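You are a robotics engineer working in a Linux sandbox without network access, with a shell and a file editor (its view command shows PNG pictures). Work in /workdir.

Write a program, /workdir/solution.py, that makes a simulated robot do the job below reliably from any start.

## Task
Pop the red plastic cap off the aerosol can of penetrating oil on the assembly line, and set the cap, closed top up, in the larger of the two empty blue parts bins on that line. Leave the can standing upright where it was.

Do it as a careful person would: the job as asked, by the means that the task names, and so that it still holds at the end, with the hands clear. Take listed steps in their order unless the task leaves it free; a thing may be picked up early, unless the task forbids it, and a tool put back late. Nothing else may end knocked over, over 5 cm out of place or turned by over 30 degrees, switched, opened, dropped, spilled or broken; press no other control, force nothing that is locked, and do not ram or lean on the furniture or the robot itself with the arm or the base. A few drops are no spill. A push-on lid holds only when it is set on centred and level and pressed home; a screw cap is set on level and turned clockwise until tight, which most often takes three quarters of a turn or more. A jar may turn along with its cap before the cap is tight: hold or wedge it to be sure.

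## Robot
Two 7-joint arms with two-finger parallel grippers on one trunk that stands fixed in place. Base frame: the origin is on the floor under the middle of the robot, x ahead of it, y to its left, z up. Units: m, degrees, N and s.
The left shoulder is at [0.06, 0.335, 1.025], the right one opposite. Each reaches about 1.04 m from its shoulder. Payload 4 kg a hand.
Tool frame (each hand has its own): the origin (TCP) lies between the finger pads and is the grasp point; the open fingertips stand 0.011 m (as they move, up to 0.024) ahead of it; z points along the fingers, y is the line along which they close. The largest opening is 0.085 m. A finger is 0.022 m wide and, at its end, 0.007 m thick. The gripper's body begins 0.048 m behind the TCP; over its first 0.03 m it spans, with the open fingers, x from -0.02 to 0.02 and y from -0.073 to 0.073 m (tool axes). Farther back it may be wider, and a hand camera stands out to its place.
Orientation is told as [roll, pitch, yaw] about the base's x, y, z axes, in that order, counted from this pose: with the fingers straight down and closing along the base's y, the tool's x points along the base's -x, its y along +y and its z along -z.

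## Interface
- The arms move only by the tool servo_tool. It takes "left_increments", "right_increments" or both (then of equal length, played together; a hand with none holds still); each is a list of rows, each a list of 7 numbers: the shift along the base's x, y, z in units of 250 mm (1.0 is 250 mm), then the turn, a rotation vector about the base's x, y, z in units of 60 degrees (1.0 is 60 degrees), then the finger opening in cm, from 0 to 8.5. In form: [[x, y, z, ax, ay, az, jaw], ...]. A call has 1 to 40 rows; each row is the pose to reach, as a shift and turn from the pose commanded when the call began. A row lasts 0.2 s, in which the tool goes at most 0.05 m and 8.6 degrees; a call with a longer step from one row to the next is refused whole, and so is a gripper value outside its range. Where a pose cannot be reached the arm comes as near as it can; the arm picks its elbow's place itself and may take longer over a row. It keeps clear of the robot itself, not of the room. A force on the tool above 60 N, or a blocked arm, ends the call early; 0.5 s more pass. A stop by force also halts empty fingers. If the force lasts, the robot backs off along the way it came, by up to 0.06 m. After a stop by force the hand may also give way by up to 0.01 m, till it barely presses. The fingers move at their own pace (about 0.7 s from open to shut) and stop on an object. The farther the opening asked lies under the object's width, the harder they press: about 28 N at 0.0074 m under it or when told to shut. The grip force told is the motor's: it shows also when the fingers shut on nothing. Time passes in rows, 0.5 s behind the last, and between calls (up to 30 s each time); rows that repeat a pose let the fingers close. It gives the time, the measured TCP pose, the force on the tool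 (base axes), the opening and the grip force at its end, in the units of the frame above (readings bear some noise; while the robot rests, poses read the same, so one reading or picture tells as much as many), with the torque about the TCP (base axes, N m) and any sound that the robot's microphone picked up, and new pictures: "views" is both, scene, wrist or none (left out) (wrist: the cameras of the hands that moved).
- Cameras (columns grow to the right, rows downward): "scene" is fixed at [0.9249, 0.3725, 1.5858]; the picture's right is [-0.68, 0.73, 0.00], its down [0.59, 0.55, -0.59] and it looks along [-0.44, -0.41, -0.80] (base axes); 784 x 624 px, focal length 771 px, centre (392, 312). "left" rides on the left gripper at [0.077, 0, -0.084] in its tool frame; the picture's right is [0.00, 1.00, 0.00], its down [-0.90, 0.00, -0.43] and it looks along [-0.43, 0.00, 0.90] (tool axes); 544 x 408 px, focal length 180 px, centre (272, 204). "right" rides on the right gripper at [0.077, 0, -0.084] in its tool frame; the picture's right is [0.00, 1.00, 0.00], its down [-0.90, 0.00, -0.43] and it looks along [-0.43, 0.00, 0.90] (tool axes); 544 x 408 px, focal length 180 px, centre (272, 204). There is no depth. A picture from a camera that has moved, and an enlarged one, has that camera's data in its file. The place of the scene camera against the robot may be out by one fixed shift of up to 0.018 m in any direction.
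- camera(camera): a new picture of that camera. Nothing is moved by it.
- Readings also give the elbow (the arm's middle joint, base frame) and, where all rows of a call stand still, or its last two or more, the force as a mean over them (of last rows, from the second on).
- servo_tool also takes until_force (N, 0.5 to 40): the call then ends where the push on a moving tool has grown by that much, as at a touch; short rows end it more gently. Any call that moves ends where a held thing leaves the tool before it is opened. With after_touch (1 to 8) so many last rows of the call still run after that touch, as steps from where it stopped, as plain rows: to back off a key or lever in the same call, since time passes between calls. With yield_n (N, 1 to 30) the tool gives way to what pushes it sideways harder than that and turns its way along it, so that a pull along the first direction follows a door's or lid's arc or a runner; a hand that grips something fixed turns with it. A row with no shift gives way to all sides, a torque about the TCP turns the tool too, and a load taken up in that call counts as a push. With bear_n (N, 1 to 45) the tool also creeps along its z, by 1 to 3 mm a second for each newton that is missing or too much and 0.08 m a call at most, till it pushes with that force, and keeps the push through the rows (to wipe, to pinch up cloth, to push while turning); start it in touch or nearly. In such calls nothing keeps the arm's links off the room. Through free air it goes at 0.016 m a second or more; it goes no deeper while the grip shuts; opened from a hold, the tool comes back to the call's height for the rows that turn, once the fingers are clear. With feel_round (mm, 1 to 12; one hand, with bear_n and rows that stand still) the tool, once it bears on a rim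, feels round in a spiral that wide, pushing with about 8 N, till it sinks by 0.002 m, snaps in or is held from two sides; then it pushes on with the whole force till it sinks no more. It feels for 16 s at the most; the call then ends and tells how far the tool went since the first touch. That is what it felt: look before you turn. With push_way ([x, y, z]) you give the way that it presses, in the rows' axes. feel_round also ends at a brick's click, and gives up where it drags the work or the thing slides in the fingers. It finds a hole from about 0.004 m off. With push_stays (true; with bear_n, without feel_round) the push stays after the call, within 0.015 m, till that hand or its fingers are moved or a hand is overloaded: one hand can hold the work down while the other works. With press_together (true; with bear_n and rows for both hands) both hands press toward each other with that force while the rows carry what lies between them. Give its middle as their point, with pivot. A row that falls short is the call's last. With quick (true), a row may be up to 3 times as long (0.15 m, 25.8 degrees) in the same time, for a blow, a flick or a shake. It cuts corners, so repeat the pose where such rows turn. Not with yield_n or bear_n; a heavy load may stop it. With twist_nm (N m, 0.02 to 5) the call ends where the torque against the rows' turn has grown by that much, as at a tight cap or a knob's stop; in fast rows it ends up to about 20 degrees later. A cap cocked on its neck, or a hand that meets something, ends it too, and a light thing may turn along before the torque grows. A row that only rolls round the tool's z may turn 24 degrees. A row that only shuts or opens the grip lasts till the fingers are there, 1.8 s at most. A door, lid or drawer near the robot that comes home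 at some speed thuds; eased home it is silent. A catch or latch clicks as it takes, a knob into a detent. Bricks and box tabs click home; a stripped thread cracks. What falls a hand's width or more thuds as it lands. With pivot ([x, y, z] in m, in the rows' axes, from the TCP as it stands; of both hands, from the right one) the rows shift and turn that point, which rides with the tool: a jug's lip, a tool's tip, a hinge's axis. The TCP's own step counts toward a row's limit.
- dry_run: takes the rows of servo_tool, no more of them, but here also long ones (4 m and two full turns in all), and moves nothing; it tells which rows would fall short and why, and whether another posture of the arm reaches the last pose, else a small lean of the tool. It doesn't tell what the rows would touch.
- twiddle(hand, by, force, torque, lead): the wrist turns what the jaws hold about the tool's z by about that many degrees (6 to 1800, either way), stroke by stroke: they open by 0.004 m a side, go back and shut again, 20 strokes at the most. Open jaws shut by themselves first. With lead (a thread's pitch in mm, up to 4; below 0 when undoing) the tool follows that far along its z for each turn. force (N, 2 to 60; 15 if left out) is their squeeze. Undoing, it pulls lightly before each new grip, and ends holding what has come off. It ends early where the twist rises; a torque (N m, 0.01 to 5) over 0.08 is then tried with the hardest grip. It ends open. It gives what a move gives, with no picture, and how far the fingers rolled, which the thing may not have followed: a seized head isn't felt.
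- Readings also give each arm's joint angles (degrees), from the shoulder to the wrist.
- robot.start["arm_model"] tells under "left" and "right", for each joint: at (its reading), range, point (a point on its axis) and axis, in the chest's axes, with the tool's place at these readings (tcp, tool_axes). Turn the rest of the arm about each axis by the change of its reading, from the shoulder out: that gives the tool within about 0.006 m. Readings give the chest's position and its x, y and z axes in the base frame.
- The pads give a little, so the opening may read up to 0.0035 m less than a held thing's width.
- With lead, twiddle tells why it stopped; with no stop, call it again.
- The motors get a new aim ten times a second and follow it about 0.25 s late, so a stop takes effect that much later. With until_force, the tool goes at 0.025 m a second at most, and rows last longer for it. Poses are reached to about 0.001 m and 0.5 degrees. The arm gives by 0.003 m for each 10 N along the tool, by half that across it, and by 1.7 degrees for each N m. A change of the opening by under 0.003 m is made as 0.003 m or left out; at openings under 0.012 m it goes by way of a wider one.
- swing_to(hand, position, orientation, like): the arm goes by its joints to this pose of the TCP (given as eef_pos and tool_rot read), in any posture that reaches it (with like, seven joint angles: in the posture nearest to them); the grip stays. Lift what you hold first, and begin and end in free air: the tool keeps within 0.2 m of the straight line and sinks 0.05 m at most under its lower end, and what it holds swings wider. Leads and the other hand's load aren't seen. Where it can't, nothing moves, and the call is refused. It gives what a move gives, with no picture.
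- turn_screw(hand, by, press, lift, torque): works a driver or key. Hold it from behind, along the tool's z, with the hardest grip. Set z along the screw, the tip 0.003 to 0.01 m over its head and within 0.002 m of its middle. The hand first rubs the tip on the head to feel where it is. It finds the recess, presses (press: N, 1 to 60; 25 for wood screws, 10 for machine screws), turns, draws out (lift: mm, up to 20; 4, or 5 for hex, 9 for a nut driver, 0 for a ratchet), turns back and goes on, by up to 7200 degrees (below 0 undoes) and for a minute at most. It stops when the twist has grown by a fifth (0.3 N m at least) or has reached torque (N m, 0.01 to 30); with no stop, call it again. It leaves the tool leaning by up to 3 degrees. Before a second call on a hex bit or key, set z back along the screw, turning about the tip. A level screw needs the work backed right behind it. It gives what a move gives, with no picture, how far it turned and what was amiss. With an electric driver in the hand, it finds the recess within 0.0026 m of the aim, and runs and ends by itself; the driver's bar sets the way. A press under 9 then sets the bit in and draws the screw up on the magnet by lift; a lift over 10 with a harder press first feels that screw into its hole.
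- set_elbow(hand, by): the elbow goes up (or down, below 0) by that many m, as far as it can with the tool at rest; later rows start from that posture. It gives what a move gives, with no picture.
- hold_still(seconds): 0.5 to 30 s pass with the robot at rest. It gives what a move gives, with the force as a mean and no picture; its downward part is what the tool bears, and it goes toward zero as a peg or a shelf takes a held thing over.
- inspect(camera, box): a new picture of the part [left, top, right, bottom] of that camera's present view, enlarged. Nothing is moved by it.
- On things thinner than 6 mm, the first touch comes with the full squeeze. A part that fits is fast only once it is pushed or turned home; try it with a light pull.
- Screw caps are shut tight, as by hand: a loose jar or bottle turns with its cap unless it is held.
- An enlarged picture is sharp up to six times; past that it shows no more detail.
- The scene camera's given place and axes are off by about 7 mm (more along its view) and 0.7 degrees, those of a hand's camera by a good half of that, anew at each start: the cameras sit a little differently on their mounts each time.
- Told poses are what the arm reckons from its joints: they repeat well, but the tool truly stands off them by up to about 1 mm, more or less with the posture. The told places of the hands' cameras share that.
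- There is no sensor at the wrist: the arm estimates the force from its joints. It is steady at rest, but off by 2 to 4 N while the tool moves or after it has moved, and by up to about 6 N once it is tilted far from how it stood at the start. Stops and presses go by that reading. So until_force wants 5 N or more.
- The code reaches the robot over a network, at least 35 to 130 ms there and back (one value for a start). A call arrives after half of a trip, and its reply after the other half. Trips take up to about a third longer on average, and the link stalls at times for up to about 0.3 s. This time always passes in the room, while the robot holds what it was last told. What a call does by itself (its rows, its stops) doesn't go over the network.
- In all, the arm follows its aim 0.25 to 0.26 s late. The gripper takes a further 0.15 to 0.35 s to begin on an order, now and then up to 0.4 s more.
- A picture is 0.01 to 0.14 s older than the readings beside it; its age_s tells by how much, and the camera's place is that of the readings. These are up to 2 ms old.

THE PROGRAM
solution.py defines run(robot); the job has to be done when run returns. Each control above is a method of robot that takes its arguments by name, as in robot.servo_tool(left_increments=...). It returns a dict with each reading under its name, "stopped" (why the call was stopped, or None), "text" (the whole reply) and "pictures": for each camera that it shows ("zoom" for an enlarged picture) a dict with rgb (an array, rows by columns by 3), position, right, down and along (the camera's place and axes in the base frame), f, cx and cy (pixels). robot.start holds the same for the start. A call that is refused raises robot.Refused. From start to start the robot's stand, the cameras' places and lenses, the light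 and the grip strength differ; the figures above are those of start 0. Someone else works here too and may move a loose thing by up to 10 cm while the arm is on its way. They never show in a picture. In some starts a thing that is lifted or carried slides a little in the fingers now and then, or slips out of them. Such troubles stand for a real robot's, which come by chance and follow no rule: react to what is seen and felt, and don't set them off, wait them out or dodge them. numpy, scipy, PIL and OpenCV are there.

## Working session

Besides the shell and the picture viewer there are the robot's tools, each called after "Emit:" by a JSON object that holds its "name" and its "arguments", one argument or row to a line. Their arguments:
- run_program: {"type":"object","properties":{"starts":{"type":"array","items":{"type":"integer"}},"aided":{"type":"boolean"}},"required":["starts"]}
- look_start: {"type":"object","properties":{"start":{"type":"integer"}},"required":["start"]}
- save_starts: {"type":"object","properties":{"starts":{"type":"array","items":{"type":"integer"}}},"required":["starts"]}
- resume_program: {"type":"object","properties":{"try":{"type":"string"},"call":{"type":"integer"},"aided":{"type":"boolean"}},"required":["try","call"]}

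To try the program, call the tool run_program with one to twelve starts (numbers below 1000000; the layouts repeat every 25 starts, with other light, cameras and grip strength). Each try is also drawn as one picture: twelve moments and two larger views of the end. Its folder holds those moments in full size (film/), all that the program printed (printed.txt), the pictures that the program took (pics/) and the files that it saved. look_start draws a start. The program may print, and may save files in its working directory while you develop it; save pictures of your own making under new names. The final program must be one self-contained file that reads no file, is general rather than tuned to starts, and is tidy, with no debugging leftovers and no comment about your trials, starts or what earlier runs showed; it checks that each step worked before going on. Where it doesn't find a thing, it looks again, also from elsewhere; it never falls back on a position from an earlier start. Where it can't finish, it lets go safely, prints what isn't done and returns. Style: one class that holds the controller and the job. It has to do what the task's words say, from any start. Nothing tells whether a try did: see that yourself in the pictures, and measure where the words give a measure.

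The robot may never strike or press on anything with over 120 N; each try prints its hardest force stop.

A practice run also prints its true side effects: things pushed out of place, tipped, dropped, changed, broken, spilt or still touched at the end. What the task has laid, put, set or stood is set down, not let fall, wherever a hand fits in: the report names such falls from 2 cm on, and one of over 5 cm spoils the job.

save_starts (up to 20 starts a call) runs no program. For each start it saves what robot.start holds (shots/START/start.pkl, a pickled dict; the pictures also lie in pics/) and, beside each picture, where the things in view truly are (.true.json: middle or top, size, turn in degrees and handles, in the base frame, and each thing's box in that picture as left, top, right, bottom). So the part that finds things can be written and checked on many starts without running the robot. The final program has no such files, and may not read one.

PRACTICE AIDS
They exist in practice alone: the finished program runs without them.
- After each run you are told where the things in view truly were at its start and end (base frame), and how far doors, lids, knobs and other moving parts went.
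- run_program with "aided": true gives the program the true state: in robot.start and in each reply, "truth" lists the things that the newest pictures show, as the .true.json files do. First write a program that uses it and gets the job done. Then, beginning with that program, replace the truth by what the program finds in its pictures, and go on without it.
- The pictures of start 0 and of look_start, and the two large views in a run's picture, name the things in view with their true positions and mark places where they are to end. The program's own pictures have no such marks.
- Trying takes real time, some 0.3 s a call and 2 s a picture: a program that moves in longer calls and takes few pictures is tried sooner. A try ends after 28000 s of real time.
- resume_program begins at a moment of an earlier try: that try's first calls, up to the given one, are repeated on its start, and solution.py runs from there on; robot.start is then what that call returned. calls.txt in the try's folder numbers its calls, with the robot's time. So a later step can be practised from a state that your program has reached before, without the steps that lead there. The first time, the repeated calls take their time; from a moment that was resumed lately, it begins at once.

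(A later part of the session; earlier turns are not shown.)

```bash
cd /workdir; cut -c1-230 runs/019_start8/log.txt; grep -E 'lower|plan_bin|track_bin|held' runs/019_start7/log.txt | cut -c1-200
```

```text
   pic 1 left
   pic 2 right
track_can [['left', 'right']] -> 0.0 (0.9s) [0.8934, 0.0912, 0.7747]
   pic 3 left
   pic 4 right
find_bins [['{..}', '{..}']] -> None (0.3s) [[0.9543, 0.4092, 0.019, 0.1611, 0.2419, 0.0804], [1.0179, -0.1436, 0.6477, 0.1231, 0.1715, 0.0659]]
plan_can_grip [] -> [[0.8934, 0.0912, 0.8247], 'R(p15 h39 x0.97 y-0.00)'] (0.1s)
   play t=22.8 right 12 [0.7876, 0.0067, 0.8612] R(p15 h39 x0.97 y-0.01) F [-0.4, 0.8, 1.6] w 0.0851 q7 19.4   [('lid', [0.89, 0.09, 0.933], 0, 0.0), ('pen', [0.89, 0.09, 0.861], 0, 0.0)]
   pic 5 left
   pic 6 right
track_can [['left', 'right']] -> 0.0041 (1.0s) [0.8898, 0.0893, 0.7786]
   pic 7 right
label_share [] -> 0.2085 (0.1s)
   play t=26.1 right 5 [0.8374, 0.0466, 0.8467] R(p15 h39 x0.97 y0.00) F [-1.8, 0.4, 0.4] w 0.0851 q7 17.2   [('lid', [0.89, 0.09, 0.933], 0, 0.0), ('pen', [0.89, 0.09, 0.861], 0, 0.0)]
   pic 8 left
   pic 9 right
track_can [['left', 'right']] -> 0.0024 (0.3s) [0.8921, 0.0889, 0.7731]
   play t=28.4 right 5 [0.8925, 0.0897, 0.8224] R(p15 h38 x0.97 y0.00) F [-1.2, -0.3, 1.0] w 0.0851 q7 13.1   [('lid', [0.89, 0.09, 0.933], 0, 0.0), ('pen', [0.89, 0.09, 0.861], 0, 0.0)]
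   pic 10 left
track_can [['left']] -> 0.0007 (0.1s) [0.8915, 0.0891, 0.7745]
   play t=30.7 right 4 [0.8924, 0.0892, 0.8236] R(p15 h39 x0.97 y-0.00) F [-1.2, -0.1, 4.9] w 0.0656 q7 12.8   [('lid', [0.892, 0.089, 0.933], 0, -2.0), ('pen', [0.892, 0.089, 0.861], 0, -2.0)]
   play t=32.0 right 3 [0.8931, 0.0894, 0.8236] R(p14 h39 x0.97 y-0.00) F [-3.6, -2.4, 11.0] w 0.0656 q7 12.7   [('lid', [0.893, 0.089, 0.933], 0, -2.0), ('pen', [0.893, 0.089, 0.861], 0, -2.0)]
   play t=33.8 left 6 [0.8598, 0.0988, 0.9927] R(p56 h-16 x0.56 y-0.00) F [1.3, -2.7, 3.9] w 0.0851 q7 0.8   [('lid', [0.893, 0.089, 0.933], 0, -2.0), ('pen', [0.893, 0.089, 0.861], 0, -2.0)]
   pic 11 left
track_can [['left']] -> 0.0013 (0.1s) [0.8923, 0.0882, 0.7781]
   play t=35.5 left 4 [0.8924, 0.0884, 0.9467] R(p56 h-17 x0.56 y0.00) F [1.7, -2.3, 2.8] w 0.0851 q7 0.8   [('lid', [0.893, 0.089, 0.933], 0, -2.0), ('pen', [0.893, 0.089, 0.861], 0, -2.0)]
   pic 12 left
track_can [['left']] -> 0.0002 (0.1s) [0.8922, 0.0882, 0.7785]
   play t=37.6 left 4 [0.8919, 0.0888, 0.9453] R(p56 h-16 x0.56 y0.00) F [0.6, 0.1, 2.1] w 0.0653 q7 0.7   [('lid', [0.893, 0.089, 0.933], 0, -2.0), ('pen', [0.893, 0.089, 0.861], 0, -2.0)]
   play t=39.8 left 8 [0.8924, 0.0886, 0.9453] R(p56 h-16 x0.56 y0.00) F [2.9, -1.3, -3.7] w 0.0653 q7 0.7   [('lid', [0.894, 0.089, 0.933], 0, -2.0), ('pen', [0.894, 0.089, 0.861], 0, -2.0)]
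   play t=41.8 left 6 [0.8919, 0.0878, 0.9582] R(p56 h-17 x0.56 y0.01) F [2.2, -1.6, 2.8] w 0.0653 q7 0.6 pop  [('lid', [0.894, 0.088, 0.946], 0, -2.0), ('pen', [0.893, 0.089, 0.861], 0, -2.0)]
work_cap_loose [] -> True (0.0s)
   play t=43.3 left 4 [0.8916, 0.0887, 0.9989] R(p56 h-16 x0.56 y0.00) F [3.8, -2.2, 1.8] w 0.0653 q7 0.5   [('lid', [0.893, 0.089, 0.986], 0, -2.0), ('pen', [0.894, 0.089, 0.861], 0, -2.0)]
   pic 13 left
track_held_cap ['{..}'] -> None (0.1s) [[-0.0072, 0.0006, 0.0118], [0.5621, 0.0014, -0.8271]]
track_bin ['{..}'] -> 0.0061 (0.1s) [[0.9483, 0.4105, -0.9982, 0.1611, 0.2419, 0.0804], [1.0179, -0.1436, 0.6477, 0.1231, 0.1715, 0.0659]]
plan_bin_pose [[-0.0072, 0.0006, 0.0118], [0.5621, 0.0014, -0.8271]] -> [[0.9424, 0.4106, 0.82], 'R(p59 h5 x0.52 y-0.00)'] (0.2s)
   play t=45.9 left 7 [0.9026, 0.242, 1.0002] R(p59 h6 x0.52 y-0.01) F [1.2, -2.0, 1.0] w 0.0646 q7 -13.3   [('lid', [0.902, 0.243, 0.988], 1, 17.0), ('pen', [0.894, 0.089, 0.861], 0, -2.0)]
   pic 14 left
track_held_cap ['{..}'] -> None (0.1s) [[-0.0098, 0.0001, 0.0113], [0.5621, 0.0014, -0.8271]]
track_bin ['{..}'] -> 0.0069 (0.1s) [[0.949, 0.4036, -0.4008, 0.1611, 0.2419, 0.0804], [1.0179, -0.1436, 0.6477, 0.1231, 0.1715, 0.0659]]
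plan_bin_pose [[-0.0098, 0.0001, 0.0113], [0.5621, 0.0014, -0.8271]] -> [[0.9435, 0.4033, 0.8209], 'R(p59 h5 x0.52 y-0.00)'] (0.2s)
   play t=49.1 left 10 [0.9304, 0.4013, 0.9182] R(p58 h5 x0.52 y0.00) F [-0.1, -2.7, 0.7] w 0.0646 q7 0.5   [('lid', [0.927, 0.402, 0.907], 4, 16.0), ('pen', [0.893, 0.089, 0.861], 0, -2.0)]
   pic 15 left
track_held_cap ['{..}'] -> None (0.1s) [[-0.0139, -0.0001, 0.0103], [0.5621, 0.0014, -0.8271]]
track_bin ['{..}'] -> 0.0036 (0.1s) [[0.9526, 0.4036, 0.0757, 0.1611, 0.2419, 0.0804], [1.0179, -0.1436, 0.6477, 0.1231, 0.1715, 0.0659]]
plan_bin_pose [[-0.0139, -0.0001, 0.0103], [0.5621, 0.0014, -0.8271]] -> [[0.9463, 0.403, 0.8208], 'R(p56 h5 x0.56 y-0.00)'] (0.1s)
   play t=50.4 left 1 [0.9451, 0.4034, 0.9205] R(p56 h4 x0.56 y0.00) F [1.1, -1.2, 0.9] w 0.0646 q7 0.6   [('lid', [0.942, 0.404, 0.909], 7, 16.0), ('pen', [0.893, 0.089, 0.861], 0, -2.0)]
   pic 16 left
track_held_cap ['{..}'] -> None (0.1s) [[-0.0147, 0.0005, 0.0119], [0.5621, 0.0014, -0.8271]]
track_bin ['{..}'] -> None (0.1s) [[0.9526, 0.4036, 0.0757, 0.1611, 0.2419, 0.0804], [1.0179, -0.1436, 0.6477, 0.1231, 0.1715, 0.0659]]
plan_bin_pose [[-0.0147, 0.0005, 0.0119], [0.5621, 0.0014, -0.8271]] -> [[0.9481, 0.4037, 0.8226], 'R(p56 h5 x0.56 y-0.00)'] (0.1s)
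   play t=52.6 left 4 [0.9296, 0.4028, 0.9798] R(p56 h4 x0.56 y0.00) F [0.9, -1.9, 0.3] w 0.0646 q7 0.6   [('lid', [0.927, 0.403, 0.968], 7, 16.0), ('pen', [0.893, 0.089, 0.861], 0, -2.0)]
   pic 17 left
track_held_cap ['{..}'] -> None (0.1s) [[-0.0137, 0.0005, 0.0102], [0.5621, 0.0014, -0.8271]]
track_bin ['{..}'] -> 0.0058 (0.1s) [[0.9475, 0.4062, -0.0267, 0.1611, 0.2419, 0.0804], [1.0179, -0.1436, 0.6477, 0.1231, 0.1715, 0.0659]]
plan_bin_pose [[-0.0137, 0.0005, 0.0102], [0.5621, 0.0014, -0.8271]] -> [[0.9419, 0.4063, 0.822], 'R(p59 h5 x0.52 y-0.00)'] (0.2s)
   play t=55.1 left 6 [0.9347, 0.4056, 0.8967] R(p59 h5 x0.52 y-0.00) F [0.8, -2.9, 0.3] w 0.0646 q7 0.4   [('lid', [0.931, 0.406, 0.885], 4, 16.0), ('pen', [0.893, 0.089, 0.861], 0, -2.0)]
   play t=58.4 left 13 [0.9418, 0.4055, 0.8325] R(p59 h5 x0.52 y-0.00) F [2.3, -1.9, 1.4] w 0.0646 q7 0.4   [('lid', [0.938, 0.406, 0.821], 4, 16.0), ('pen', [0.893, 0.089, 0.861], 0, -2.0)]
   play t=60.8 left 8 [0.9419, 0.4064, 0.8193] R(p59 h5 x0.52 y0.00) F [-0.4, -2.3, 1.7] w 0.0646 q7 0.6  stopped in row 8 (left hand): the force on the tool changed by as much [('lid', [0.939, 0.407, 0.808], 4, 16.0), ('pen', [0.
lower ['left', [0.9419, 0.4063, 0.822], 'R(p59 h5 x0.52 y-0.00)'] -> -0.0027 (0.0s)
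   play t=62.7 left 4 [0.942, 0.4064, 0.8194] R(p59 h5 x0.52 y0.00) F [0.2, -2.3, 1.0] w 0.0848 q7 0.6   [('lid', [0.939, 0.407, 0.806], 0, 16.0), ('pen', [0.893, 0.089, 0.861], 0, -3.0)]
   play t=64.6 left 6 [0.9345, 0.406, 0.8879] R(p59 h5 x0.52 y0.00) F [1.4, -0.9, 1.7] w 0.0848 q7 0.6   [('lid', [0.939, 0.407, 0.806], 0, 16.0), ('pen', [0.893, 0.089, 0.861], 0, -3.0)]
deliver [] -> True (2.0s)
   play t=65.9 right 3 [0.8942, 0.0896, 0.8276] R(p14 h39 x0.97 y-0.00) F [-2.5, -0.3, -3.3] w 0.0653 q7 12.6   [('lid', [0.939, 0.407, 0.806], 0, 16.0), ('pen', [0.894, 0.089, 0.865], 0, -3.0)]
   play t=67.9 right 4 [0.8942, 0.0892, 0.8289] R(p14 h39 x0.97 y-0.00) F [-0.7, 0.9, 1.2] w 0.0851 q7 12.6   [('lid', [0.939, 0.407, 0.806], 0, 16.0), ('pen', [0.895, 0.089, 0.861], 0, -4.0)]
   play t=70.3 right 8 [0.7877, 0.0052, 0.864] R(p14 h39 x0.97 y-0.00) F [-0.9, -1.0, 0.9] w 0.0851 q7 18.8   [('lid', [0.939, 0.407, 0.806], 0, 16.0), ('pen', [0.895, 0.089, 0.861], 0, -4.0)]
   pic 18 right
label_share [] -> 0.2083 (0.1s)
   play t=74.4 right 12 [0.6406, -0.1996, 1.0798] R(p45 h15 x0.71 y0.00) F [0.4, 0.4, 0.3] w 0.0851 q7 8.0   [('lid', [0.939, 0.407, 0.806], 0, 16.0), ('pen', [0.895, 0.089, 0.861], 0, -4.0)]
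   pic 19 left
spot_cap ['{..}'] -> [[0.9372, 0.4058, 0.7994], [0.0005, -0.0, 1.0], '{..}'] (0.2s)
   play t=76.5 left 5 [0.8983, 0.4021, 1.02] R(p59 h5 x0.52 y0.00) F [0.3, -2.2, 0.2] w 0.0848 q7 0.4   [('lid', [0.939, 0.407, 0.806], 0, 16.0), ('pen', [0.895, 0.089, 0.861], 0, -4.0)]
   play t=78.2 left 3 [0.8573, 0.3987, 1.0211] R(p45 h4 x0.71 y0.00) F [1.4, -2.2, 1.7] w 0.0848 q7 2.1   [('lid', [0.939, 0.407, 0.806], 0, 16.0), ('pen', [0.895, 0.089, 0.861], 0, -4.0)]
   play t=79.0 left 1 [0.8576, 0.4002, 1.0114] R(p45 h5 x0.70 y-0.00) F [0.4, -2.4, 1.1] w 0.0848 q7 1.2   [('lid', [0.939, 0.407, 0.806], 0, 16.0), ('pen', [0.895, 0.089, 0.861], 0, -4.0)]
   pic 20 left
track_bin ['{..}'] -> 0.0014 (0.1s) [[0.9483, 0.4074, 0.1193, 0.1611, 0.2419, 0.0804], [1.0179, -0.1436, 0.6477, 0.1231, 0.1715, 0.0659]]
spot_cap ['{..}'] -> [[0.9467, 0.4069, 0.7848], [-0.1721, -0.0169, 0.9849], '{..}'] (0.2s)
   play t=80.4 left 1 [0.867, 0.4, 1.0194] R(p45 h5 x0.71 y0.00) F [1.6, -2.1, 1.9] w 0.0848 q7 1.1   [('lid', [0.939, 0.407, 0.806], 0, 16.0), ('pen', [0.895, 0.089, 0.861], 0, -4.0)]
   play t=81.4 left 1 [0.8669, 0.4004, 1.0112] R(p45 h4 x0.71 y0.00) F [1.7, -1.4, 1.3] w 0.0848 q7 2.1   [('lid', [0.939, 0.407, 0.806], 0, 16.0), ('pen', [0.895, 0.089, 0.861], 0, -4.0)]
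   pic 21 left
track_bin ['{..}'] -> 0.0002 (0.1s) [[0.9481, 0.4075, 0.2926, 0.1611, 0.2419, 0.0804], [1.0179, -0.1436, 0.6477, 0.1231, 0.1715, 0.0659]]
spot_cap ['{..}'] -> [[0.9459, 0.4071, 0.7839], [-0.1358, -0.0174, 0.9906], '{..}'] (0.2s)
   pic 22 zoom
open_end ['{..}', [0.9459, 0.4071, 0.7839], [-0.1358, -0.0174, 0.9906]] -> False (0.0s)
find_cap [] -> [[0.9459, 0.4071, 0.7839], [-0.1358, -0.0174, 0.9906]] (0.9s)
END [('lid', [0.939, 0.407, 0.806], 0, 16.0), ('pen', [0.895, 0.089, 0.861], 0, -4.0), ('par', [0.95, 0.409, 0.817], 0, 0.0)] {'left': [0.0043, -0.0003, -0.0093], 'right': [0.0015, 0.0014, -0.007]}
track_held_cap ['{..}'] -> None (0.1s) [[-0.0088, 0.0003, 0.0113], [0.6858, 0.0038, -0.7278]]
track_bin ['{..}'] -> 0.0029 (0.1s) [[0.9952, 0.4069, 0.4927, 0.1561, 0.2364, 0.078], [1.0593, -0.1478, 0.2056, 0.12, 0.1685, 0.0655]]
plan_bin_pose [[-0.0088, 0.0003, 0.0113], [0.6858, 0.0038, -0.7278]] -> [[0.9958, 0.4072, 0.8196], 'R(p47 h5 x0.69 y-0.00)'] (0.2s)
track_held_cap ['{..}'] -> None (0.1s) [[-0.0096, 0.0002, 0.0122], [0.6858, 0.0038, -0.7278]]
track_bin ['{..}'] -> 0.0052 (0.1s) [[0.9968, 0.4019, 0.3415, 0.1561, 0.2364, 0.078], [1.0593, -0.1478, 0.2056, 0.12, 0.1685, 0.0655]]
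plan_bin_pose [[-0.0096, 0.0002, 0.0122], [0.6858, 0.0038, -0.7278]] -> [[0.9974, 0.4021, 0.8208], 'R(p47 h4 x0.69 y-0.00)'] (0.2s)
track_held_cap ['{..}'] -> None (0.1s) [[-0.0099, 0.0006, 0.0127], [0.6858, 0.0038, -0.7278]]
track_bin ['{..}'] -> 0.0053 (0.1s) [[0.9982, 0.4069, 0.6215, 0.1561, 0.2364, 0.078], [1.0593, -0.1478, 0.2056, 0.12, 0.1685, 0.0655]]
plan_bin_pose [[-0.0099, 0.0006, 0.0127], [0.6858, 0.0038, -0.7278]] -> [[0.9987, 0.4076, 0.8214], 'R(p47 h5 x0.69 y-0.00)'] (0.1s)
lower ['left', [0.9987, 0.4076, 0.8214], 'R(p47 h5 x0.69 y-0.00)'] -> -0.0008 (0.0s)
track_bin ['{..}'] -> 0.0011 (0.1s) [[0.9973, 0.4075, 0.3469, 0.1561, 0.2364, 0.078], [1.0593, -0.1478, 0.2056, 0.12, 0.1685, 0.0655]]
```

```bash
cd /workdir && wc dev/main.py dev/trace.py && cat dev/main.py
```

```text
  867  5224 43605 dev/main.py
   41   193  2595 dev/trace.py
  908  5417 46200 total
"""Pop the red cap off the oil can and set it, closed top up, in the larger empty blue bin.

The right hand holds the can down on the line.  The left hand pulls and rocks the cap off and
sets it in the bin.  The cap is then looked at, and picked up again if it is not as it should be.

Lengths are in metres and angles in degrees.  A hand's pose is (tcp, axes), with the tool's
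x, y and z as the columns of axes.  A cap's pose is (centre, top), where top points from its open
end to its closed one.  A bin is [x, y, yaw, length, width, height].
"""
import itertools

import cv2
import numpy as np
from scipy.ndimage import map_coordinates
from scipy.optimize import least_squares
from scipy.spatial.transform import Rotation

HANDS = ('left', 'right')
UP = np.array([0.0, 0.0, 1.0])
TOOL_DOWN = np.diag([-1.0, 1.0, -1.0])
OPEN = 0.085
ELBOW_UP = [10, 15, 0, 100, 0, 20, 0]

RADIUS = 0.033          # of the can and of its cap
CAP_HEIGHT = 0.046
CAP_PROFILE = ((0.0322, -0.023), (0.0323, 0.0173), (0.0302, 0.023))     # radius, height
CAP_SEAT = 0.153        # from the can's foot to the middle of the seated cap
CAN_HEIGHT = 0.162      # to the top of the nozzle
CAP_GRIP = 0.015        # the TCP's height over the middle of a standing cap
BIN_LIP = 0.01
BIN_TAPER = 0.021       # how far a bin's foot lies inside its rim
BIN_FLOOR = 0.003

# Places in front of the robot to look from: TCP and heading of each hand.
LOOKOUTS = (
    {'left': ((0.64, 0.28, 1.08), 0), 'right': ((0.64, -0.20, 1.08), 15)},
    {'left': ((0.68, 0.14, 1.18), -20), 'right': ((0.64, -0.26, 1.18), -15)},
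    {'left': ((0.68, 0.36, 1.18), 20), 'right': ((0.66, -0.08, 1.18), 25)},
)


# ---------------------------------------------------------------- shapes

def unit(vector):
    return vector / np.linalg.norm(vector)


def level(heading):
    return np.array([np.cos(np.radians(heading)), np.sin(np.radians(heading)), 0.0])


def aim(heading, pitch, roll=0.0):
    """Tool axes for fingers that point to a heading and dip by pitch; camera on top at roll 0."""
    turn = Rotation.from_euler('ZYZ', [heading, pitch - 90, 180 - roll], degrees=True)
    return turn.as_matrix() @ TOOL_DOWN


def way_out(axes):
    """The direction, back and upward, in which open fingers leave what stands between them."""
    return unit(axes[2, 0] * axes[:, 0] - axes[:, 2])


def round_body(centre, axis, profile):
    """Points on the circles (radius, height) of a body of revolution."""
    across = unit(np.cross(axis, [0.3, 0.5, 0.81]))
    angle = np.linspace(0, 2 * np.pi, 40, endpoint=False)[:, None]
    ring = np.cos(angle) * across + np.sin(angle) * np.cross(axis, across)
    return np.vstack([centre + radius * ring + height * axis for radius, height in profile])


def cap_depth(top):
    """How far the lowest point of the cap lies under its centre."""
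    return RADIUS * np.hypot(top[0], top[1]) + CAP_HEIGHT / 2 * abs(top[2])


def bin_body(box, table, per_side=2):
    """Points on the rim and the walls of a bin."""
    x, y, yaw, length, width, height = box
    run, side = np.linspace(-1, 1, per_side), np.ones(per_side)
    rings = [(0, height), (0, height - BIN_LIP)]
    rings += zip(np.linspace(BIN_LIP, BIN_TAPER, 4), np.linspace(height, 0, 4))
    points = []
    for inset, z in rings:
        a, b = length / 2 - inset, width / 2 - inset
        u = np.r_[run * (a - 0.005), run * (a - 0.005), side * a, -side * a]
        v = np.r_[side * b, -side * b, run * (b - 0.005), run * (b - 0.005)]
        points.append([x, y, table + z] + np.outer(u, level(yaw)) + np.outer(v, level(yaw + 90)))
    return np.vstack(points)


def hand_boxes(opening):
    """Lower and upper corners of boxes that cover the hand, in the tool frame."""
    half, tip = opening / 2, 0.024 - 0.013 * (opening / OPEN) ** 2
    boxes = [((-0.020, -half - 0.031, -0.092), (0.020, half + 0.031, -0.037)),      # knuckles
             ((-0.038, -0.042, -0.130), (0.038, 0.042, -0.092)),                    # body
             ((-0.047, -0.047, -0.340), (0.047, 0.047, -0.130)),                    # wrist
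             ((-0.054, -0.021, -0.122), (0.000, 0.021, -0.082)),                    # box under it
             ((0.000, -0.018, -0.115), (0.094, 0.018, -0.076)),                     # camera
             ((0.000, -0.048, -0.170), (0.082, 0.048, -0.130))]                     # module on top
    for x, thick, back, front in ((0.011, 0.008, tip - 0.038, tip), (0.014, 0.02, -0.037, tip - 0.02)):
        boxes += [((-x, half, back), (x, half + thick, front)),
                  ((-x, -half - thick, back), (x, -half, front))]
    return np.array(boxes).transpose(1, 0, 2)


# ---------------------------------------------------------------- pictures

def project(picture, points):
    offset = points - picture['position']
    scale = picture['f'] / np.maximum(offset @ picture['along'], 0.01)
    return np.stack([picture['cx'] + scale * (offset @ picture['right']),
                     picture['cy'] + scale * (offset @ picture['down'])], -1)


def sight(picture, pixel):
    """The line of sight through a pixel, scaled to a depth of one."""
    return picture['along'] + (picture['right'] * (pixel[0] - picture['cx'])
                               + picture['down'] * (pixel[1] - picture['cy'])) / picture['f']


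def at_height(picture, pixel, z):
    line = sight(picture, pixel)
    return picture['position'] + line * (z - picture['position'][2]) / min(line[2], -1e-3)


def sample(image, pixels):
    return map_coordinates(image, [pixels[..., 1] - 0.5, pixels[..., 0] - 0.5], order=1, mode='nearest')


def convex(pixels):
    return pixels[cv2.convexHull(pixels.astype(np.float32), returnPoints=False).ravel()]


def outside(hull, pixels):
    """How far each pixel lies outside a convex polygon (negative: inside)."""
    sides = np.roll(hull, -1, 0) - hull
    normals = sides[:, ::-1] * [1, -1] / np.maximum(np.linalg.norm(sides, axis=1), 1e-9)[:, None]
    return (pixels @ normals.T - (hull * normals).sum(1)).max(1)


def patches(picture, colour, ignore=None):
    """The red or blue patches of a picture, each with the part of its outline that is its own.

    Outline that borders on the dark gripper, on the picture's edge or on the body whose points
    are given as ignore is left out, since the thing may go on behind these.
    """
    rgb = cv2.resize(cv2.GaussianBlur(picture['rgb'].astype(np.float32), (0, 0), 0.6), None, fx=2, fy=2)
    r, g, b = rgb.transpose(2, 0, 1)
    red = (r - np.maximum(g, b) > 0.22 * r + 8) & (g - b < 0.25 * (r - g) + 6)
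    hidden = (rgb.max(2) < 100) & (np.ptp(rgb, axis=2) < 22) & ~red
    if colour == 'red':
        strength, mask = r - (g + b) / 2, red
    else:
        strength = b - r
        mask = (strength > 0.2 * b + 10) & (g > r + 0.2 * strength) & (b > g)
        hidden |= red
    mask = (mask & (strength > 0.45 * cv2.dilate(strength, np.ones((7, 7))))).astype(np.uint8)
    hidden = hidden.astype(np.uint8)
    hidden[:2] = hidden[-2:] = hidden[:, :2] = hidden[:, -2:] = 1
    if ignore is not None:
        cover = (2 * convex(project(picture, ignore))).astype(np.int32)
        cv2.fillConvexPoly(mask, cover, 0)
        cv2.fillConvexPoly(hidden, cover, 1)
    hidden = cv2.dilate(hidden, np.ones((9, 9)))
    mask = cv2.morphologyEx(mask, cv2.MORPH_OPEN, np.ones((3, 3)))
    found = []
    for contour in cv2.findContours(mask, cv2.RETR_EXTERNAL, cv2.CHAIN_APPROX_NONE)[0]:
        area, contour = cv2.contourArea(contour) / 4, contour[:, 0]
        if area < 100:
            continue
        pixels = (contour + 0.5) / 2
        own = (outside(convex(pixels), pixels) > -1.2) & (hidden[contour[:, 1], contour[:, 0]] == 0)
        if own.sum() >= 30:
            inside = cv2.fillPoly(np.zeros_like(mask), [contour], 1)
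            found.append({'picture': picture, 'area': area, 'middle': pixels.mean(0), 'whole': own.mean(),
                          'filled': mask[inside > 0].mean(), 'outline': pixels[own][::max(1, own.sum() // 80)]})
    return sorted(found, key=lambda patch: -patch['area'])


def fit(views, shape, guess, spread):
    """The parameters with which shape's outline best matches the patches, and the misfit left.

    The misfit is the mean distance between the outlines as a share of the patch's size.
    """
    guess, spread = np.array(guess, float), np.array(spread, float)

    def gaps(parameters):
        points = shape(parameters)
        return [outside(convex(project(view['picture'], points)), view['outline']) + 0.2 for view in views]

    best = guess
    for tolerance in (5.0, 0.7):
        best = least_squares(lambda p: np.concatenate(gaps(p) + [(p - guess) / spread]), best,
                             x_scale=spread, loss='soft_l1', f_scale=tolerance, max_nfev=25).x
    return best, max(np.abs(gap).mean() / np.sqrt(view['area']) for gap, view in zip(gaps(best), views))


def locate_cap(patch, top=UP):
    """The centre of a cap with a known axis that would make this patch, and the misfit."""
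    picture = patch['picture']
    line = sight(picture, patch['middle'])
    depth = picture['f'] * np.sqrt(3.4 * RADIUS ** 2 * np.linalg.norm(line) / patch['area'])
    return fit([patch], lambda centre: round_body(centre, top, CAP_PROFILE),
               picture['position'] + depth * line, [0.1] * 3)


def mount_error(pictures, tcp, axes):
    """How far a hand camera sits from its told place (tool frame), from the edges of the open pads."""
    brightness = np.mean([np.log(picture['rgb'].mean(2) + 20) for picture in pictures], 0)
    brightness = cv2.GaussianBlur(brightness, (0, 0), 0.6)
    # Edges of one pad in mm: from, to, and a step to the brighter side.
    edges = np.array([[(-10, 42.5, -20), (-10, 42.5, 7.6), (0, -0.8, 0)],
                      [(-8, 42.5, 9.6), (9, 42.5, 9.6), (0, -0.8, 0)],
                      [(12, 43.5, -26), (12, 43.5, 5.6), (0, 0.7, 0)],
                      [(12, 44.5, -28), (12, 48.5, -28), (0, 0, 0.6)]]) / 1000
    edges = np.vstack([edges, edges * [1, -1, 1]])
    along = np.linspace(edges[:, 0], edges[:, 1], 6)
    probes = tcp + np.array([along + edges[:, 2], along - edges[:, 2]]).reshape(2, -1, 3) @ axes.T
    best = np.zeros(3)
    for span, count in ((0.02, 33), (0.004, 17), (0.0006, 7)):
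        shifts = best + list(itertools.product(np.linspace(-span, span, count), repeat=3))
        seen = sample(brightness, project(pictures[-1], probes - (shifts @ axes.T)[:, None, None]))
        contrast = np.tanh((seen[:, 0] - seen[:, 1]) / 0.5).mean(1)
        best = shifts[contrast.argmax()]
    return best if contrast.max() > 0.4 else np.zeros(3)


def hollowness(picture, centre, end):
    return 0.0


class CapJob:
    """The controller of both arms, and the job."""

    def __init__(self, robot):
        self.robot = robot
        self.now = dict(robot.start)
        self.jaw = dict.fromkeys(HANDS, OPEN)
        self.mount = {hand: np.zeros(3) for hand in HANDS}
        self.pad_pictures = {hand: [] for hand in HANDS}
        self.shoulder = {}
        for hand in HANDS:
            model = robot.start['arm_model'][hand]
            joints = np.array(model['point'])
            self.shoulder[hand] = np.r_[joints[0, :2], joints[1, 2]] + robot.start['chest position']
        self.arm_span = np.linalg.norm(np.diff(joints[1::2], axis=0), axis=1).sum() - 0.005
        self.hand_length = np.linalg.norm(model['tcp'] - joints[5])
        self.can = None         # the middle of the can's foot; its z is the height of the line
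        self.bins = []          # the larger one first
        self.held = None        # the cap's pose in the left tool frame, while it is off the can
        self.label = 0.0        # how much of the can's foot looked red before it was gripped
        self.todo = 'the cap is still on the can'

    # ------------------------------------------------------------ moving

    def pose(self, hand):
        turn = Rotation.from_euler('xyz', self.now[hand + '_tool_rot'], degrees=True)
        return np.array(self.now[hand + '_eef_pos']), turn.as_matrix() @ TOOL_DOWN

    def play(self, paths, **options):
        """Play rows of (shift, rotation vector), counted from the commanded pose."""
        rows = {hand + '_increments': [np.r_[shift / 0.25, turn / 60, self.jaw[hand] * 100].tolist()
                                       for shift, turn in path] for hand, path in paths.items()}
        reply = self.robot.servo_tool(**rows, **options)
        self.now.update(reply)
        return reply

    def move(self, goals, step=0.03, **options):
        """Go straight to the given poses, by at most step a row."""
        ways = {}
        for hand, (tcp, axes) in goals.items():
            tcp_now, axes_now = self.pose(hand)
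            ways[hand] = tcp - tcp_now, Rotation.from_matrix(axes @ axes_now.T).as_rotvec(degrees=True)
        count = max(max(np.linalg.norm(shift) / step, np.linalg.norm(turn) / 7) for shift, turn in ways.values())
        shares = np.linspace(0, 1, min(int(count) + 1, 40) + 1)[1:]
        return self.play({hand: [(shift * share, turn * share) for share in shares]
                          for hand, (shift, turn) in ways.items()}, **options)

    def go(self, goals, step=0.03):
        """Move through free air, as near to the given poses as the arms reach."""
        holding = self.grips('left')
        reply = self.move({hand: (self.pulled_in(hand, *goal), goal[1]) for hand, goal in goals.items()}, step)
        if reply['stopped'] and holding == self.grips('left'):
            raise RuntimeError('a move was stopped: ' + reply['stopped'])

    def shift(self, hand, by, rows=3):
        return self.play({hand: [(by * (row + 1) / rows, np.zeros(3)) for row in range(rows)]})

    def swing(self, hand, tcp, axes):
        orientation = Rotation.from_matrix(axes @ TOOL_DOWN).as_euler('xyz', degrees=True)
        self.now.update(self.robot.swing_to(hand=hand, position=tcp.tolist(),
                                            orientation=orientation.tolist(), like=ELBOW_UP))

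    def set_jaw(self, hand, opening):
        self.jaw[hand] = opening
        self.play({hand: [(np.zeros(3), np.zeros(3))] * 4})

    def grips(self, hand, width=None):
        """Whether the shut fingers hold something (of this width)."""
        opening = self.now[hand + '_gripper_width']
        return self.jaw[hand] == 0 and opening > 0.03 and (width is None or abs(opening - width) < 0.006)

    def lower(self, hand, tcp, axes):
        """Go down to tcp, and a little past it, until something bears; returns the height left."""
        for _ in range(3):
            before = self.pose(hand)[0][2]
            if before > tcp[2] + 0.02:
                self.move({hand: (tcp + 0.012 * UP, axes)}, 0.005, until_force=6)
            if self.pose(hand)[0][2] <= tcp[2] + 0.02:
                self.move({hand: (tcp - 0.012 * UP, axes)}, 0.003, until_force=5)
< truncated lines 315-571 >
...offset, top):
        """The hand pose that stands a cap held like this in the bin with most room, or None."""
        x, y, yaw, length, width, _ = self.bins[0]
        middle = np.array([x, y, self.can[2] + BIN_FLOOR])
        heading, obstacles, options = self.heading('left', middle), self.obstacles(), []
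        pitch = np.degrees(np.arctan2(-top[2], top[0]))
        for turn, tilt, ahead in itertools.product((0, -10, 10), (0, -3, 3, -6, 6), np.arange(-0.02, 0.021, 0.002)):
            axes, move = aim(heading + turn, pitch + tilt), ahead * level(heading)
            tcp = middle + move + cap_depth(axes @ top) * UP - axes @ offset
            spare = min(length / 2 - abs(move @ level(yaw)), width / 2 - abs(move @ level(yaw + 90)))
            if spare > BIN_TAPER + RADIUS and self.reaches('left', tcp, axes):
                room = self.clearance(tcp, axes, OPEN, obstacles)
                score = min(room, 0.01) - 0.001 * abs(tilt) - 0.0001 * abs(turn) - 0.1 * abs(ahead)
                if room > -0.004:
                    options.append((score, tcp, axes))
        return max(options, key=lambda option: option[0])[1:] if options else None

    def work_spot(self):
        """The roomiest place on the line between the can and the bins."""
        obstacles = self.obstacles()
        feet = [bin_body(box, self.can[2])[-8:] for box in self.bins]
        spots = np.vstack([np.linspace(self.can, foot[foot[:, 0].argsort()[:2]].mean(0), 40) for foot in feet])
        spots -= [0.025, 0, 0]
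        spots = spots[[not self.in_bin(spot) for spot in spots]]
        room = np.linalg.norm(spots[:, None, :2] - obstacles[:, :2], axis=2).min(1)
        return spots[(np.minimum(room, 0.1) - 0.2 * np.linalg.norm(spots - self.shoulder['left'], axis=1)).argmax()]

    def hand_turns(self, point):
        """A spread of left-hand orientations at a point, each with a measure of its awkwardness."""
        heading = self.heading('left', point)
        return [(0.1 * abs(turn) + 0.05 * abs(roll), aim(heading + turn, pitch, roll)) for turn, pitch, roll
                in itertools.product(range(-48, 49, 8), range(15, 76, 5), range(-160, 161, 10))
                if abs(roll) <= 40 or abs(roll) in (90, 160)]

    def plan_grips(self, centre, top):
        """Ways to grip a loose cap: (cost, tcp, axes, its width, its pose in the tool frame)."""
        obstacles, grips = self.obstacles(), []
        for cost, axes in self.hand_turns(centre):
            local = top @ axes
            if abs(local[1]) < 0.1:             # across the cap's wall
                tcp, width, local = centre + CAP_GRIP * top[2] * top, 2 * RADIUS, unit(local * [1, 0, 1])
            elif abs(local[1]) > 0.985:         # from end to end, at the rim
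                tcp, width, local = centre - 0.026 * axes[:, 2], CAP_HEIGHT, np.sign(local) * [0, 1, 0]
                cost += 5
            else:
                continue
            if self.reaches('left', tcp, axes):
                room = min(self.clearance(tcp + back * way_out(axes), axes, min(width + 0.019, OPEN), obstacles)
                           for back in (0, 0.03, 0.07))
                if room > -0.003:
                    cost += 2000 * max(0.008 - room, 0)
                    grips.append((cost, tcp, axes, width, ((centre - tcp) @ axes, local)))
        return sorted(grips, key=lambda grip: grip[0])

    def plan_regrip(self, grips):
        """The grip, and the pose at the work spot, that leave the cap upright, or else on its side."""
        spot, obstacles = self.work_spot(), self.obstacles()
        turns = [(cost, axes) for cost, axes in self.hand_turns(spot) if self.reaches('left', spot + 0.035 * UP, axes)
                 and self.clearance(spot + 0.05 * UP, axes, CAP_HEIGHT, obstacles) > 0]
        if not grips or not turns:
            return None
        tops = np.array([grip[4][1] for grip in grips])
        tilt = np.degrees(np.arccos(np.clip(tops @ np.array([axes[2] for _, axes in turns]).T, -1, 1)))
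        costs = np.where(tilt <= 32, tilt, 60 + 2 * np.abs(tilt - 90))
        costs += np.add.outer([grip[0] for grip in grips], [cost for cost, _ in turns])
        for index in costs.argsort(axis=None)[:4000]:
            grip, axes = grips[index // len(turns)], turns[index % len(turns)][1]
            offset, top = grip[4]
            tcp = spot + cap_depth(axes @ top) * UP - axes @ offset
            if self.reaches('left', tcp, axes) and self.clearance(tcp, axes, grip[3] + 0.012, obstacles) > 0.003:
                return grip, (tcp, axes)
        return None

    # ------------------------------------------------------------ the job

    def survey(self):
        """Unfold both arms toward the line, and find the can and the two bins."""
        for hand in HANDS:
            tcp, heading = LOOKOUTS[0][hand]
            self.swing(hand, np.array(tcp), aim(heading, 45))
        for lookout in LOOKOUTS:
            if lookout is not LOOKOUTS[0]:
                self.to_lookout(lookout)
            self.track_can(HANDS)
            if self.can is not None:
                self.find_bins([self.look(hand) for hand in HANDS])
            if len(self.bins) >= 2:
                return
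        raise RuntimeError('the can was not found' if self.can is None else 'the two empty bins were not found')

    def hold_can(self):
        """Grip the can with the right hand and press it lightly on the line."""
        for attempt in range(6):
            (tcp, axes), (cap_tcp, cap_axes) = self.plan_can_grip(), self.plan_cap_grip()
            grip_height = tcp[2] - self.can[2]
            self.go({'right': (tcp - 0.14 * axes[:, 2], axes), 'left': (cap_tcp - 0.14 * cap_axes[:, 2], cap_axes)})
            moved = self.track_can(HANDS)
            if moved is None:
                self.to_lookout(LOOKOUTS[attempt % len(LOOKOUTS)])
                self.track_can(HANDS)
            if moved is None or moved > 0.02:
                continue
            self.label = self.label_share()
            for back, watchers in ((0.07, HANDS), (0, ['left'])):
                self.go({'right': (self.can + grip_height * UP - back * axes[:, 2], axes)}, 0.015)
                moved = self.track_can(watchers)
                if moved is None or moved > 0.008:
                    break
            else:
                self.set_jaw('right', 0)
                if self.grips('right', 2 * RADIUS):
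                    self.shift('right', -0.008 * UP)
                    return
                self.set_jaw('right', OPEN)
            self.go({'right': (self.pose('right')[0] - 0.1 * axes[:, 2], axes)}, 0.02)
        raise RuntimeError('the can could not be gripped')

    def grip_seated_cap(self):
        """Shut the left fingers on the cap, correcting the aim on the way; returns whether they hold it."""
        for back in (0.06, 0, 0):
            tcp, axes = self.plan_cap_grip()
            if back or np.linalg.norm(tcp - self.pose('left')[0]) > 0.002:
                self.go({'left': (tcp - back * axes[:, 2], axes)}, 0.015)
                self.track_can(['left'])
        self.set_jaw('left', 0)
        return self.grips('left', 2 * RADIUS)

    def work_cap_loose(self):
        """Pull on the cap and rock it, a little more each time; returns whether it gave."""
        tcp, axes = self.pose('left')
        lever = (CAP_GRIP + CAP_HEIGHT / 2) * UP
        forward = unit(axes[:, 2] * [1, 1, 0])
        reply = self.shift('left', 0.012 * UP, rows=8)
        for angle in (1, -1, 2, -2, 3, -3, 4, -4, 5, -5, None):
            if 'pop' in str(reply.get('heard')) or self.pose('left')[0][2] > tcp[2] + 0.01:
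                return True
            if angle is None or reply['stopped']:
                return False
            turns = [-forward * angle * share for share in (0.5, 1, 1, 0.5, 0, 0)]
            reply = self.play({'left': [(Rotation.from_rotvec(turn, degrees=True).apply(lever) - lever, turn)
                                        for turn in turns]})

    def pop_cap(self):
        """Get the cap off the held can and lift it straight up over the nozzle."""
        for _ in range(3):
            gripped = self.grip_seated_cap()
            tcp, axes = self.pose('left')
            if gripped and self.work_cap_loose():
                self.move({'left': (tcp + 0.055 * UP, axes)}, 0.012)
                if self.pose('left')[0][2] > tcp[2] + 0.04 or not self.grips('left'):
                    self.held = -CAP_GRIP * axes[2], axes[2]
                    self.todo = 'the cap is off the can but not set in the bin'
                    return
            self.move({'left': (tcp, axes)}, 0.004)
            self.set_jaw('left', OPEN)
            self.shift('right', -0.003 * UP)
        raise RuntimeError('the cap did not come off')

    def release_can(self):
        """See that the can stands on the line, let go of it and draw the right hand away."""
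        self.shift('right', 0.006 * UP)
        self.set_jaw('right', OPEN)
        tcp, axes = self.pose('right')
        self.go({'right': (tcp - 0.14 * axes[:, 2], axes)}, 0.02)
        standing = self.label_share() >= 0.5 * self.label
        self.to_lookout(LOOKOUTS[0], ['right'])
        if not standing:
            print('Not done: the can does not seem to stand where it was.')

    def release_cap(self, opening=OPEN):
        """Open the left fingers and draw them away from the cap."""
        self.set_jaw('left', opening)
        self.held = None
        tcp, axes = self.pose('left')
        self.go({'left': (tcp + 0.07 * way_out(axes), axes)}, 0.012)
        self.jaw['left'] = OPEN

    def carry_to_bin(self):
        """Carry the held cap over the bin and set it down; returns whether it was set down."""
        for attempt in range(6):
            if not self.grips('left'):
                break
            picture = self.look('left')
            self.track_held_cap(picture)
            seen = self.track_bin(picture) is not None
            goal = self.plan_bin_pose(*self.held)
            if goal is None:
                break
            (tcp, axes), tcp_now = goal, self.pose('left')[0]
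            over_rim = tcp + (self.bins[0][5] + 0.018) * UP
            way = (self.pulled_in('left', over_rim, axes) - tcp_now) * [1, 1, 0]
            if np.linalg.norm(way) > 0.2:
                # Keep the height until the hand is past the can.
                self.go({'left': (tcp_now + way - 0.17 * unit(way), axes)}, 0.025)
            elif np.linalg.norm(way) > 0.012 or not seen:
                self.go({'left': (over_rim + (0 if seen else 0.06) * UP, axes)}, 0.02)
            else:
                self.go({'left': (over_rim - 0.025 * UP, axes)}, 0.015)
                if self.lower('left', tcp, axes) < 0.012 and self.grips('left'):
                    self.release_cap()
                    return True
                self.go({'left': (over_rim, axes)}, 0.015)
        return False

    def set_aside(self, pose, width):
        """Set the held cap down at the work spot, with the hand in the given pose."""
        tcp, axes = pose
        self.cross_to(tcp + 0.05 * UP, axes)
        if self.grips('left'):
            self.lower('left', tcp, axes)
        self.release_cap(width + 0.012)

    def deliver(self):
        """Put the held cap in the bin or, failing that, on the line; returns whether it is in the bin."""
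        if self.carry_to_bin():
            return True
        if self.grips('left'):
            plan = self.plan_regrip([(0, *self.pose('left'), 2 * RADIUS, self.held)])
            if plan is None:
                raise RuntimeError('there is no room to set the cap down')
            self.set_aside(plan[1], 2 * RADIUS)
        self.held = None
        self.set_jaw('left', OPEN)
        return False

    def pick_up(self, grip):
        """Grip a loose cap; returns whether the fingers hold it as planned."""
        _, tcp, axes, width, held = grip
        self.jaw['left'] = min(width + 0.019, OPEN)
        self.cross_to(tcp + 0.07 * way_out(axes), axes)
        seen = self.spot_cap(self.look('left'))
        error = np.zeros(3) if seen is None else (seen[0] - tcp - axes @ held[0]) * [1, 1, 0]
        if np.linalg.norm(error) < 0.012:
            self.move({'left': (tcp + error, axes)}, 0.005, until_force=8)
            if np.linalg.norm(self.pose('left')[0] - tcp - error) < 0.012:
                self.set_jaw('left', 0)
        if not self.grips('left', width):
            self.release_cap(min(width + 0.019, OPEN))
            return False
        self.held = held
        self.go({'left': (tcp + 0.07 * way_out(axes), axes)}, 0.012)
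        return True

    def recover(self, centre, top):
        """Bring a loose cap one step nearer to its place; returns whether it was set in the bin."""
        grips = self.plan_grips(centre, top)
        for grip in [grip for grip in grips if top[2] > 0.9 and grip[2][2, 0] > 0][:12]:
            if self.plan_bin_pose(*grip[4]):
                if not self.pick_up(grip):
                    return False
                tcp, axes = self.pose('left')
                self.go({'left': (np.r_[tcp[:2], self.can[2] + CAN_HEIGHT + 0.06], axes)}, 0.02)
                return self.deliver()
        plan = self.plan_regrip(grips)
        if plan is None:
            raise RuntimeError('the left hand cannot get at the cap where it lies')
        if self.pick_up(plan[0]):
            self.set_aside(plan[1], plan[0][3])
        return False

    def do_job(self):
        self.survey()
        centre, top, placed = self.can + CAP_SEAT * UP, UP, False
        for _ in range(8):
            if self.on_can(centre):
                self.hold_can()
                self.pop_cap()
                placed = self.deliver()
                self.release_can()
            else:
                placed = self.recover(centre, top)
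            centre, top = self.find_cap()
            if placed and top[2] > 0.95 and self.in_bin(centre):
                return
        raise RuntimeError('the cap did not come to stand in the bin')

    def let_go(self):
        """Put down whatever the hands hold and take them clear."""
        if self.grips('left') and self.held is not None:
            tcp, axes = self.pose('left')
            floor = self.can[2] + cap_depth(axes @ self.held[1]) - (axes @ self.held[0])[2]
            self.lower('left', np.r_[tcp[:2], floor], axes)
        if self.jaw['left'] < OPEN:
            self.release_cap()
        if self.jaw['right'] < OPEN:
            self.release_can()

    def run(self):
        try:
            self.do_job()
            print('Done: the cap stands closed top up in the larger bin.')
        except (RuntimeError, self.robot.Refused) as trouble:
            print(f'Not done: {self.todo}; {trouble}.')
            try:
                self.let_go()
            except (RuntimeError, self.robot.Refused) as further:
                print(f'The hands could not be taken clear: {further}.')


def run(robot):
    CapJob(robot).run()
```

```bash
cd /workdir && cat dev/trace.py && cat dev/view.py && ls runs | tail -20 && ls runs/019_start8
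```

```text
# ---- development tracing
import builtins, pickle, time
def log(*a):
    with open('log.txt','a') as f: builtins.print(*a,file=f)
def _fmt(x):
    if isinstance(x,dict): return '{..}' if 'rgb' in x or 'picture' in x else {k:_fmt(v) for k,v in x.items()}
    if isinstance(x,np.ndarray): return 'R(p%.0f h%.0f x%.2f y%.2f)'%(np.degrees(np.arcsin(-x[2,2])),np.degrees(np.arctan2(x[1,2],x[0,2])),x[2,0],x[2,1]) if x.shape==(3,3) else x.round(4).tolist() if x.size<8 else 'arr'
    if isinstance(x,(list,tuple)): return [_fmt(v) for v in x] if len(x)<7 else 'list%d'%len(x)
    if isinstance(x,(float,np.floating)): return round(float(x),4)
    return x
def _truth(job):
    T=getattr(job,'T',{})
    return [(k[:3],T[k]['centre'],T[k]['tilt'],T[k]['yaw']) for k in ('lid','penetrating oil can','parts bin0.24') if k in T]
def _note(job,r):
    job.T=getattr(job,'T',{})
    for t in r.get('truth') or []: job.T[t['name']+str(t['size'][1] if 'bin' in t['name'] else '')]=t
def _wrap(name):
    f=getattr(CapJob,name)
    def g(self,*a,**k):
        t=time.process_time();out=f(self,*a,**k)
        if name=='play':
            _note(self,out);h=list(a[0])[0]
            log('   play t=%.1f'%out['clock'],h,len(a[0][h]),out[h+'_eef_pos'],_fmt(self.pose(h)[1]),'F',out[h+'_force'],'w',out[h+'_gripper_width'],'q7',out[h+'_joint angles'][6],out.get('heard') or '',(out['stopped'] or '')[:70],_truth(self)[:2])
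        else: log(name,_fmt(a),'->',_fmt(out),'(%.1fs)'%(time.process_time()-t),*((_fmt(self.can),) if name=='track_can' else (_fmt(self.bins),) if 'bin' in name and 'plan' not in name else (_fmt(self.held),) if 'held' in name else ()))
        return out
    setattr(CapJob,name,g)
for _n in 'play track_can find_bins track_bin track_held_cap label_share spot_cap find_cap open_end plan_can_grip plan_grips plan_regrip plan_bin_pose lower work_cap_loose pick_up recover deliver'.split(): _wrap(_n)
class Spy:
    def __init__(s,robot): s._r=robot;s.n=0
    def __getattr__(s,k): return getattr(s._r,k)
    def _keep(s,r,cam,tag):
        _note(s.job,r);s.n+=1
        p=r['pictures'][tag]
        pickle.dump(dict(pic=s.job.corrected(cam,p),T=s.job.T,can=s.job.can,bins=s.job.bins,pose=s.job.pose(cam)),open('%03d_%s.pkl'%(s.n,tag),'wb'));log('   pic',s.n,tag)
        return r
    def camera(s,camera): return s._keep(s._r.camera(camera=camera),camera,camera)
    def inspect(s,camera,box): return s._keep(s._r.inspect(camera=camera,box=box),camera,'zoom')
def run(robot):
    spy=Spy(robot);job=spy.job=globals().get('Job',CapJob)(spy);job.run();log('END',_truth(job),_fmt(job.mount))
import sys,pickle,numpy as np
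from PIL import Image
out,cols=sys.argv[1],int(sys.argv[2]);ims=[pickle.load(open(f,'rb'))['pic']['rgb'] for f in sys.argv[3:]]
h,w=ims[0].shape[:2];rows=-(-len(ims)//cols)
M=Image.new('RGB',(w*cols,h*rows))
for i,a in enumerate(ims): M.paste(Image.fromarray(a).resize((w,h)),(w*(i%cols),h*(i//cols)))
M.save(out)
016_start43
016_start45
016_start7
016_start8
017_start110
017_start17
017_start19
017_start21
017_start22
017_start23
017_start24
017_start33
017_start34
017_start50
017_start60
017_start85
018_start7
019_start3
019_start7
019_start8
001_left.pkl
002_right.pkl
003_left.pkl
004_right.pkl
005_left.pkl
006_right.pkl
007_right.pkl
008_left.pkl
009_right.pkl
010_left.pkl
011_left.pkl
012_left.pkl
013_left.pkl
014_left.pkl
015_left.pkl
016_left.pkl
017_left.pkl
018_right.pkl
019_left.pkl
020_left.pkl
021_left.pkl
022_zoom.pkl
calls.txt
film
film.png
log.txt
pics
printed.txt
solution.py
```

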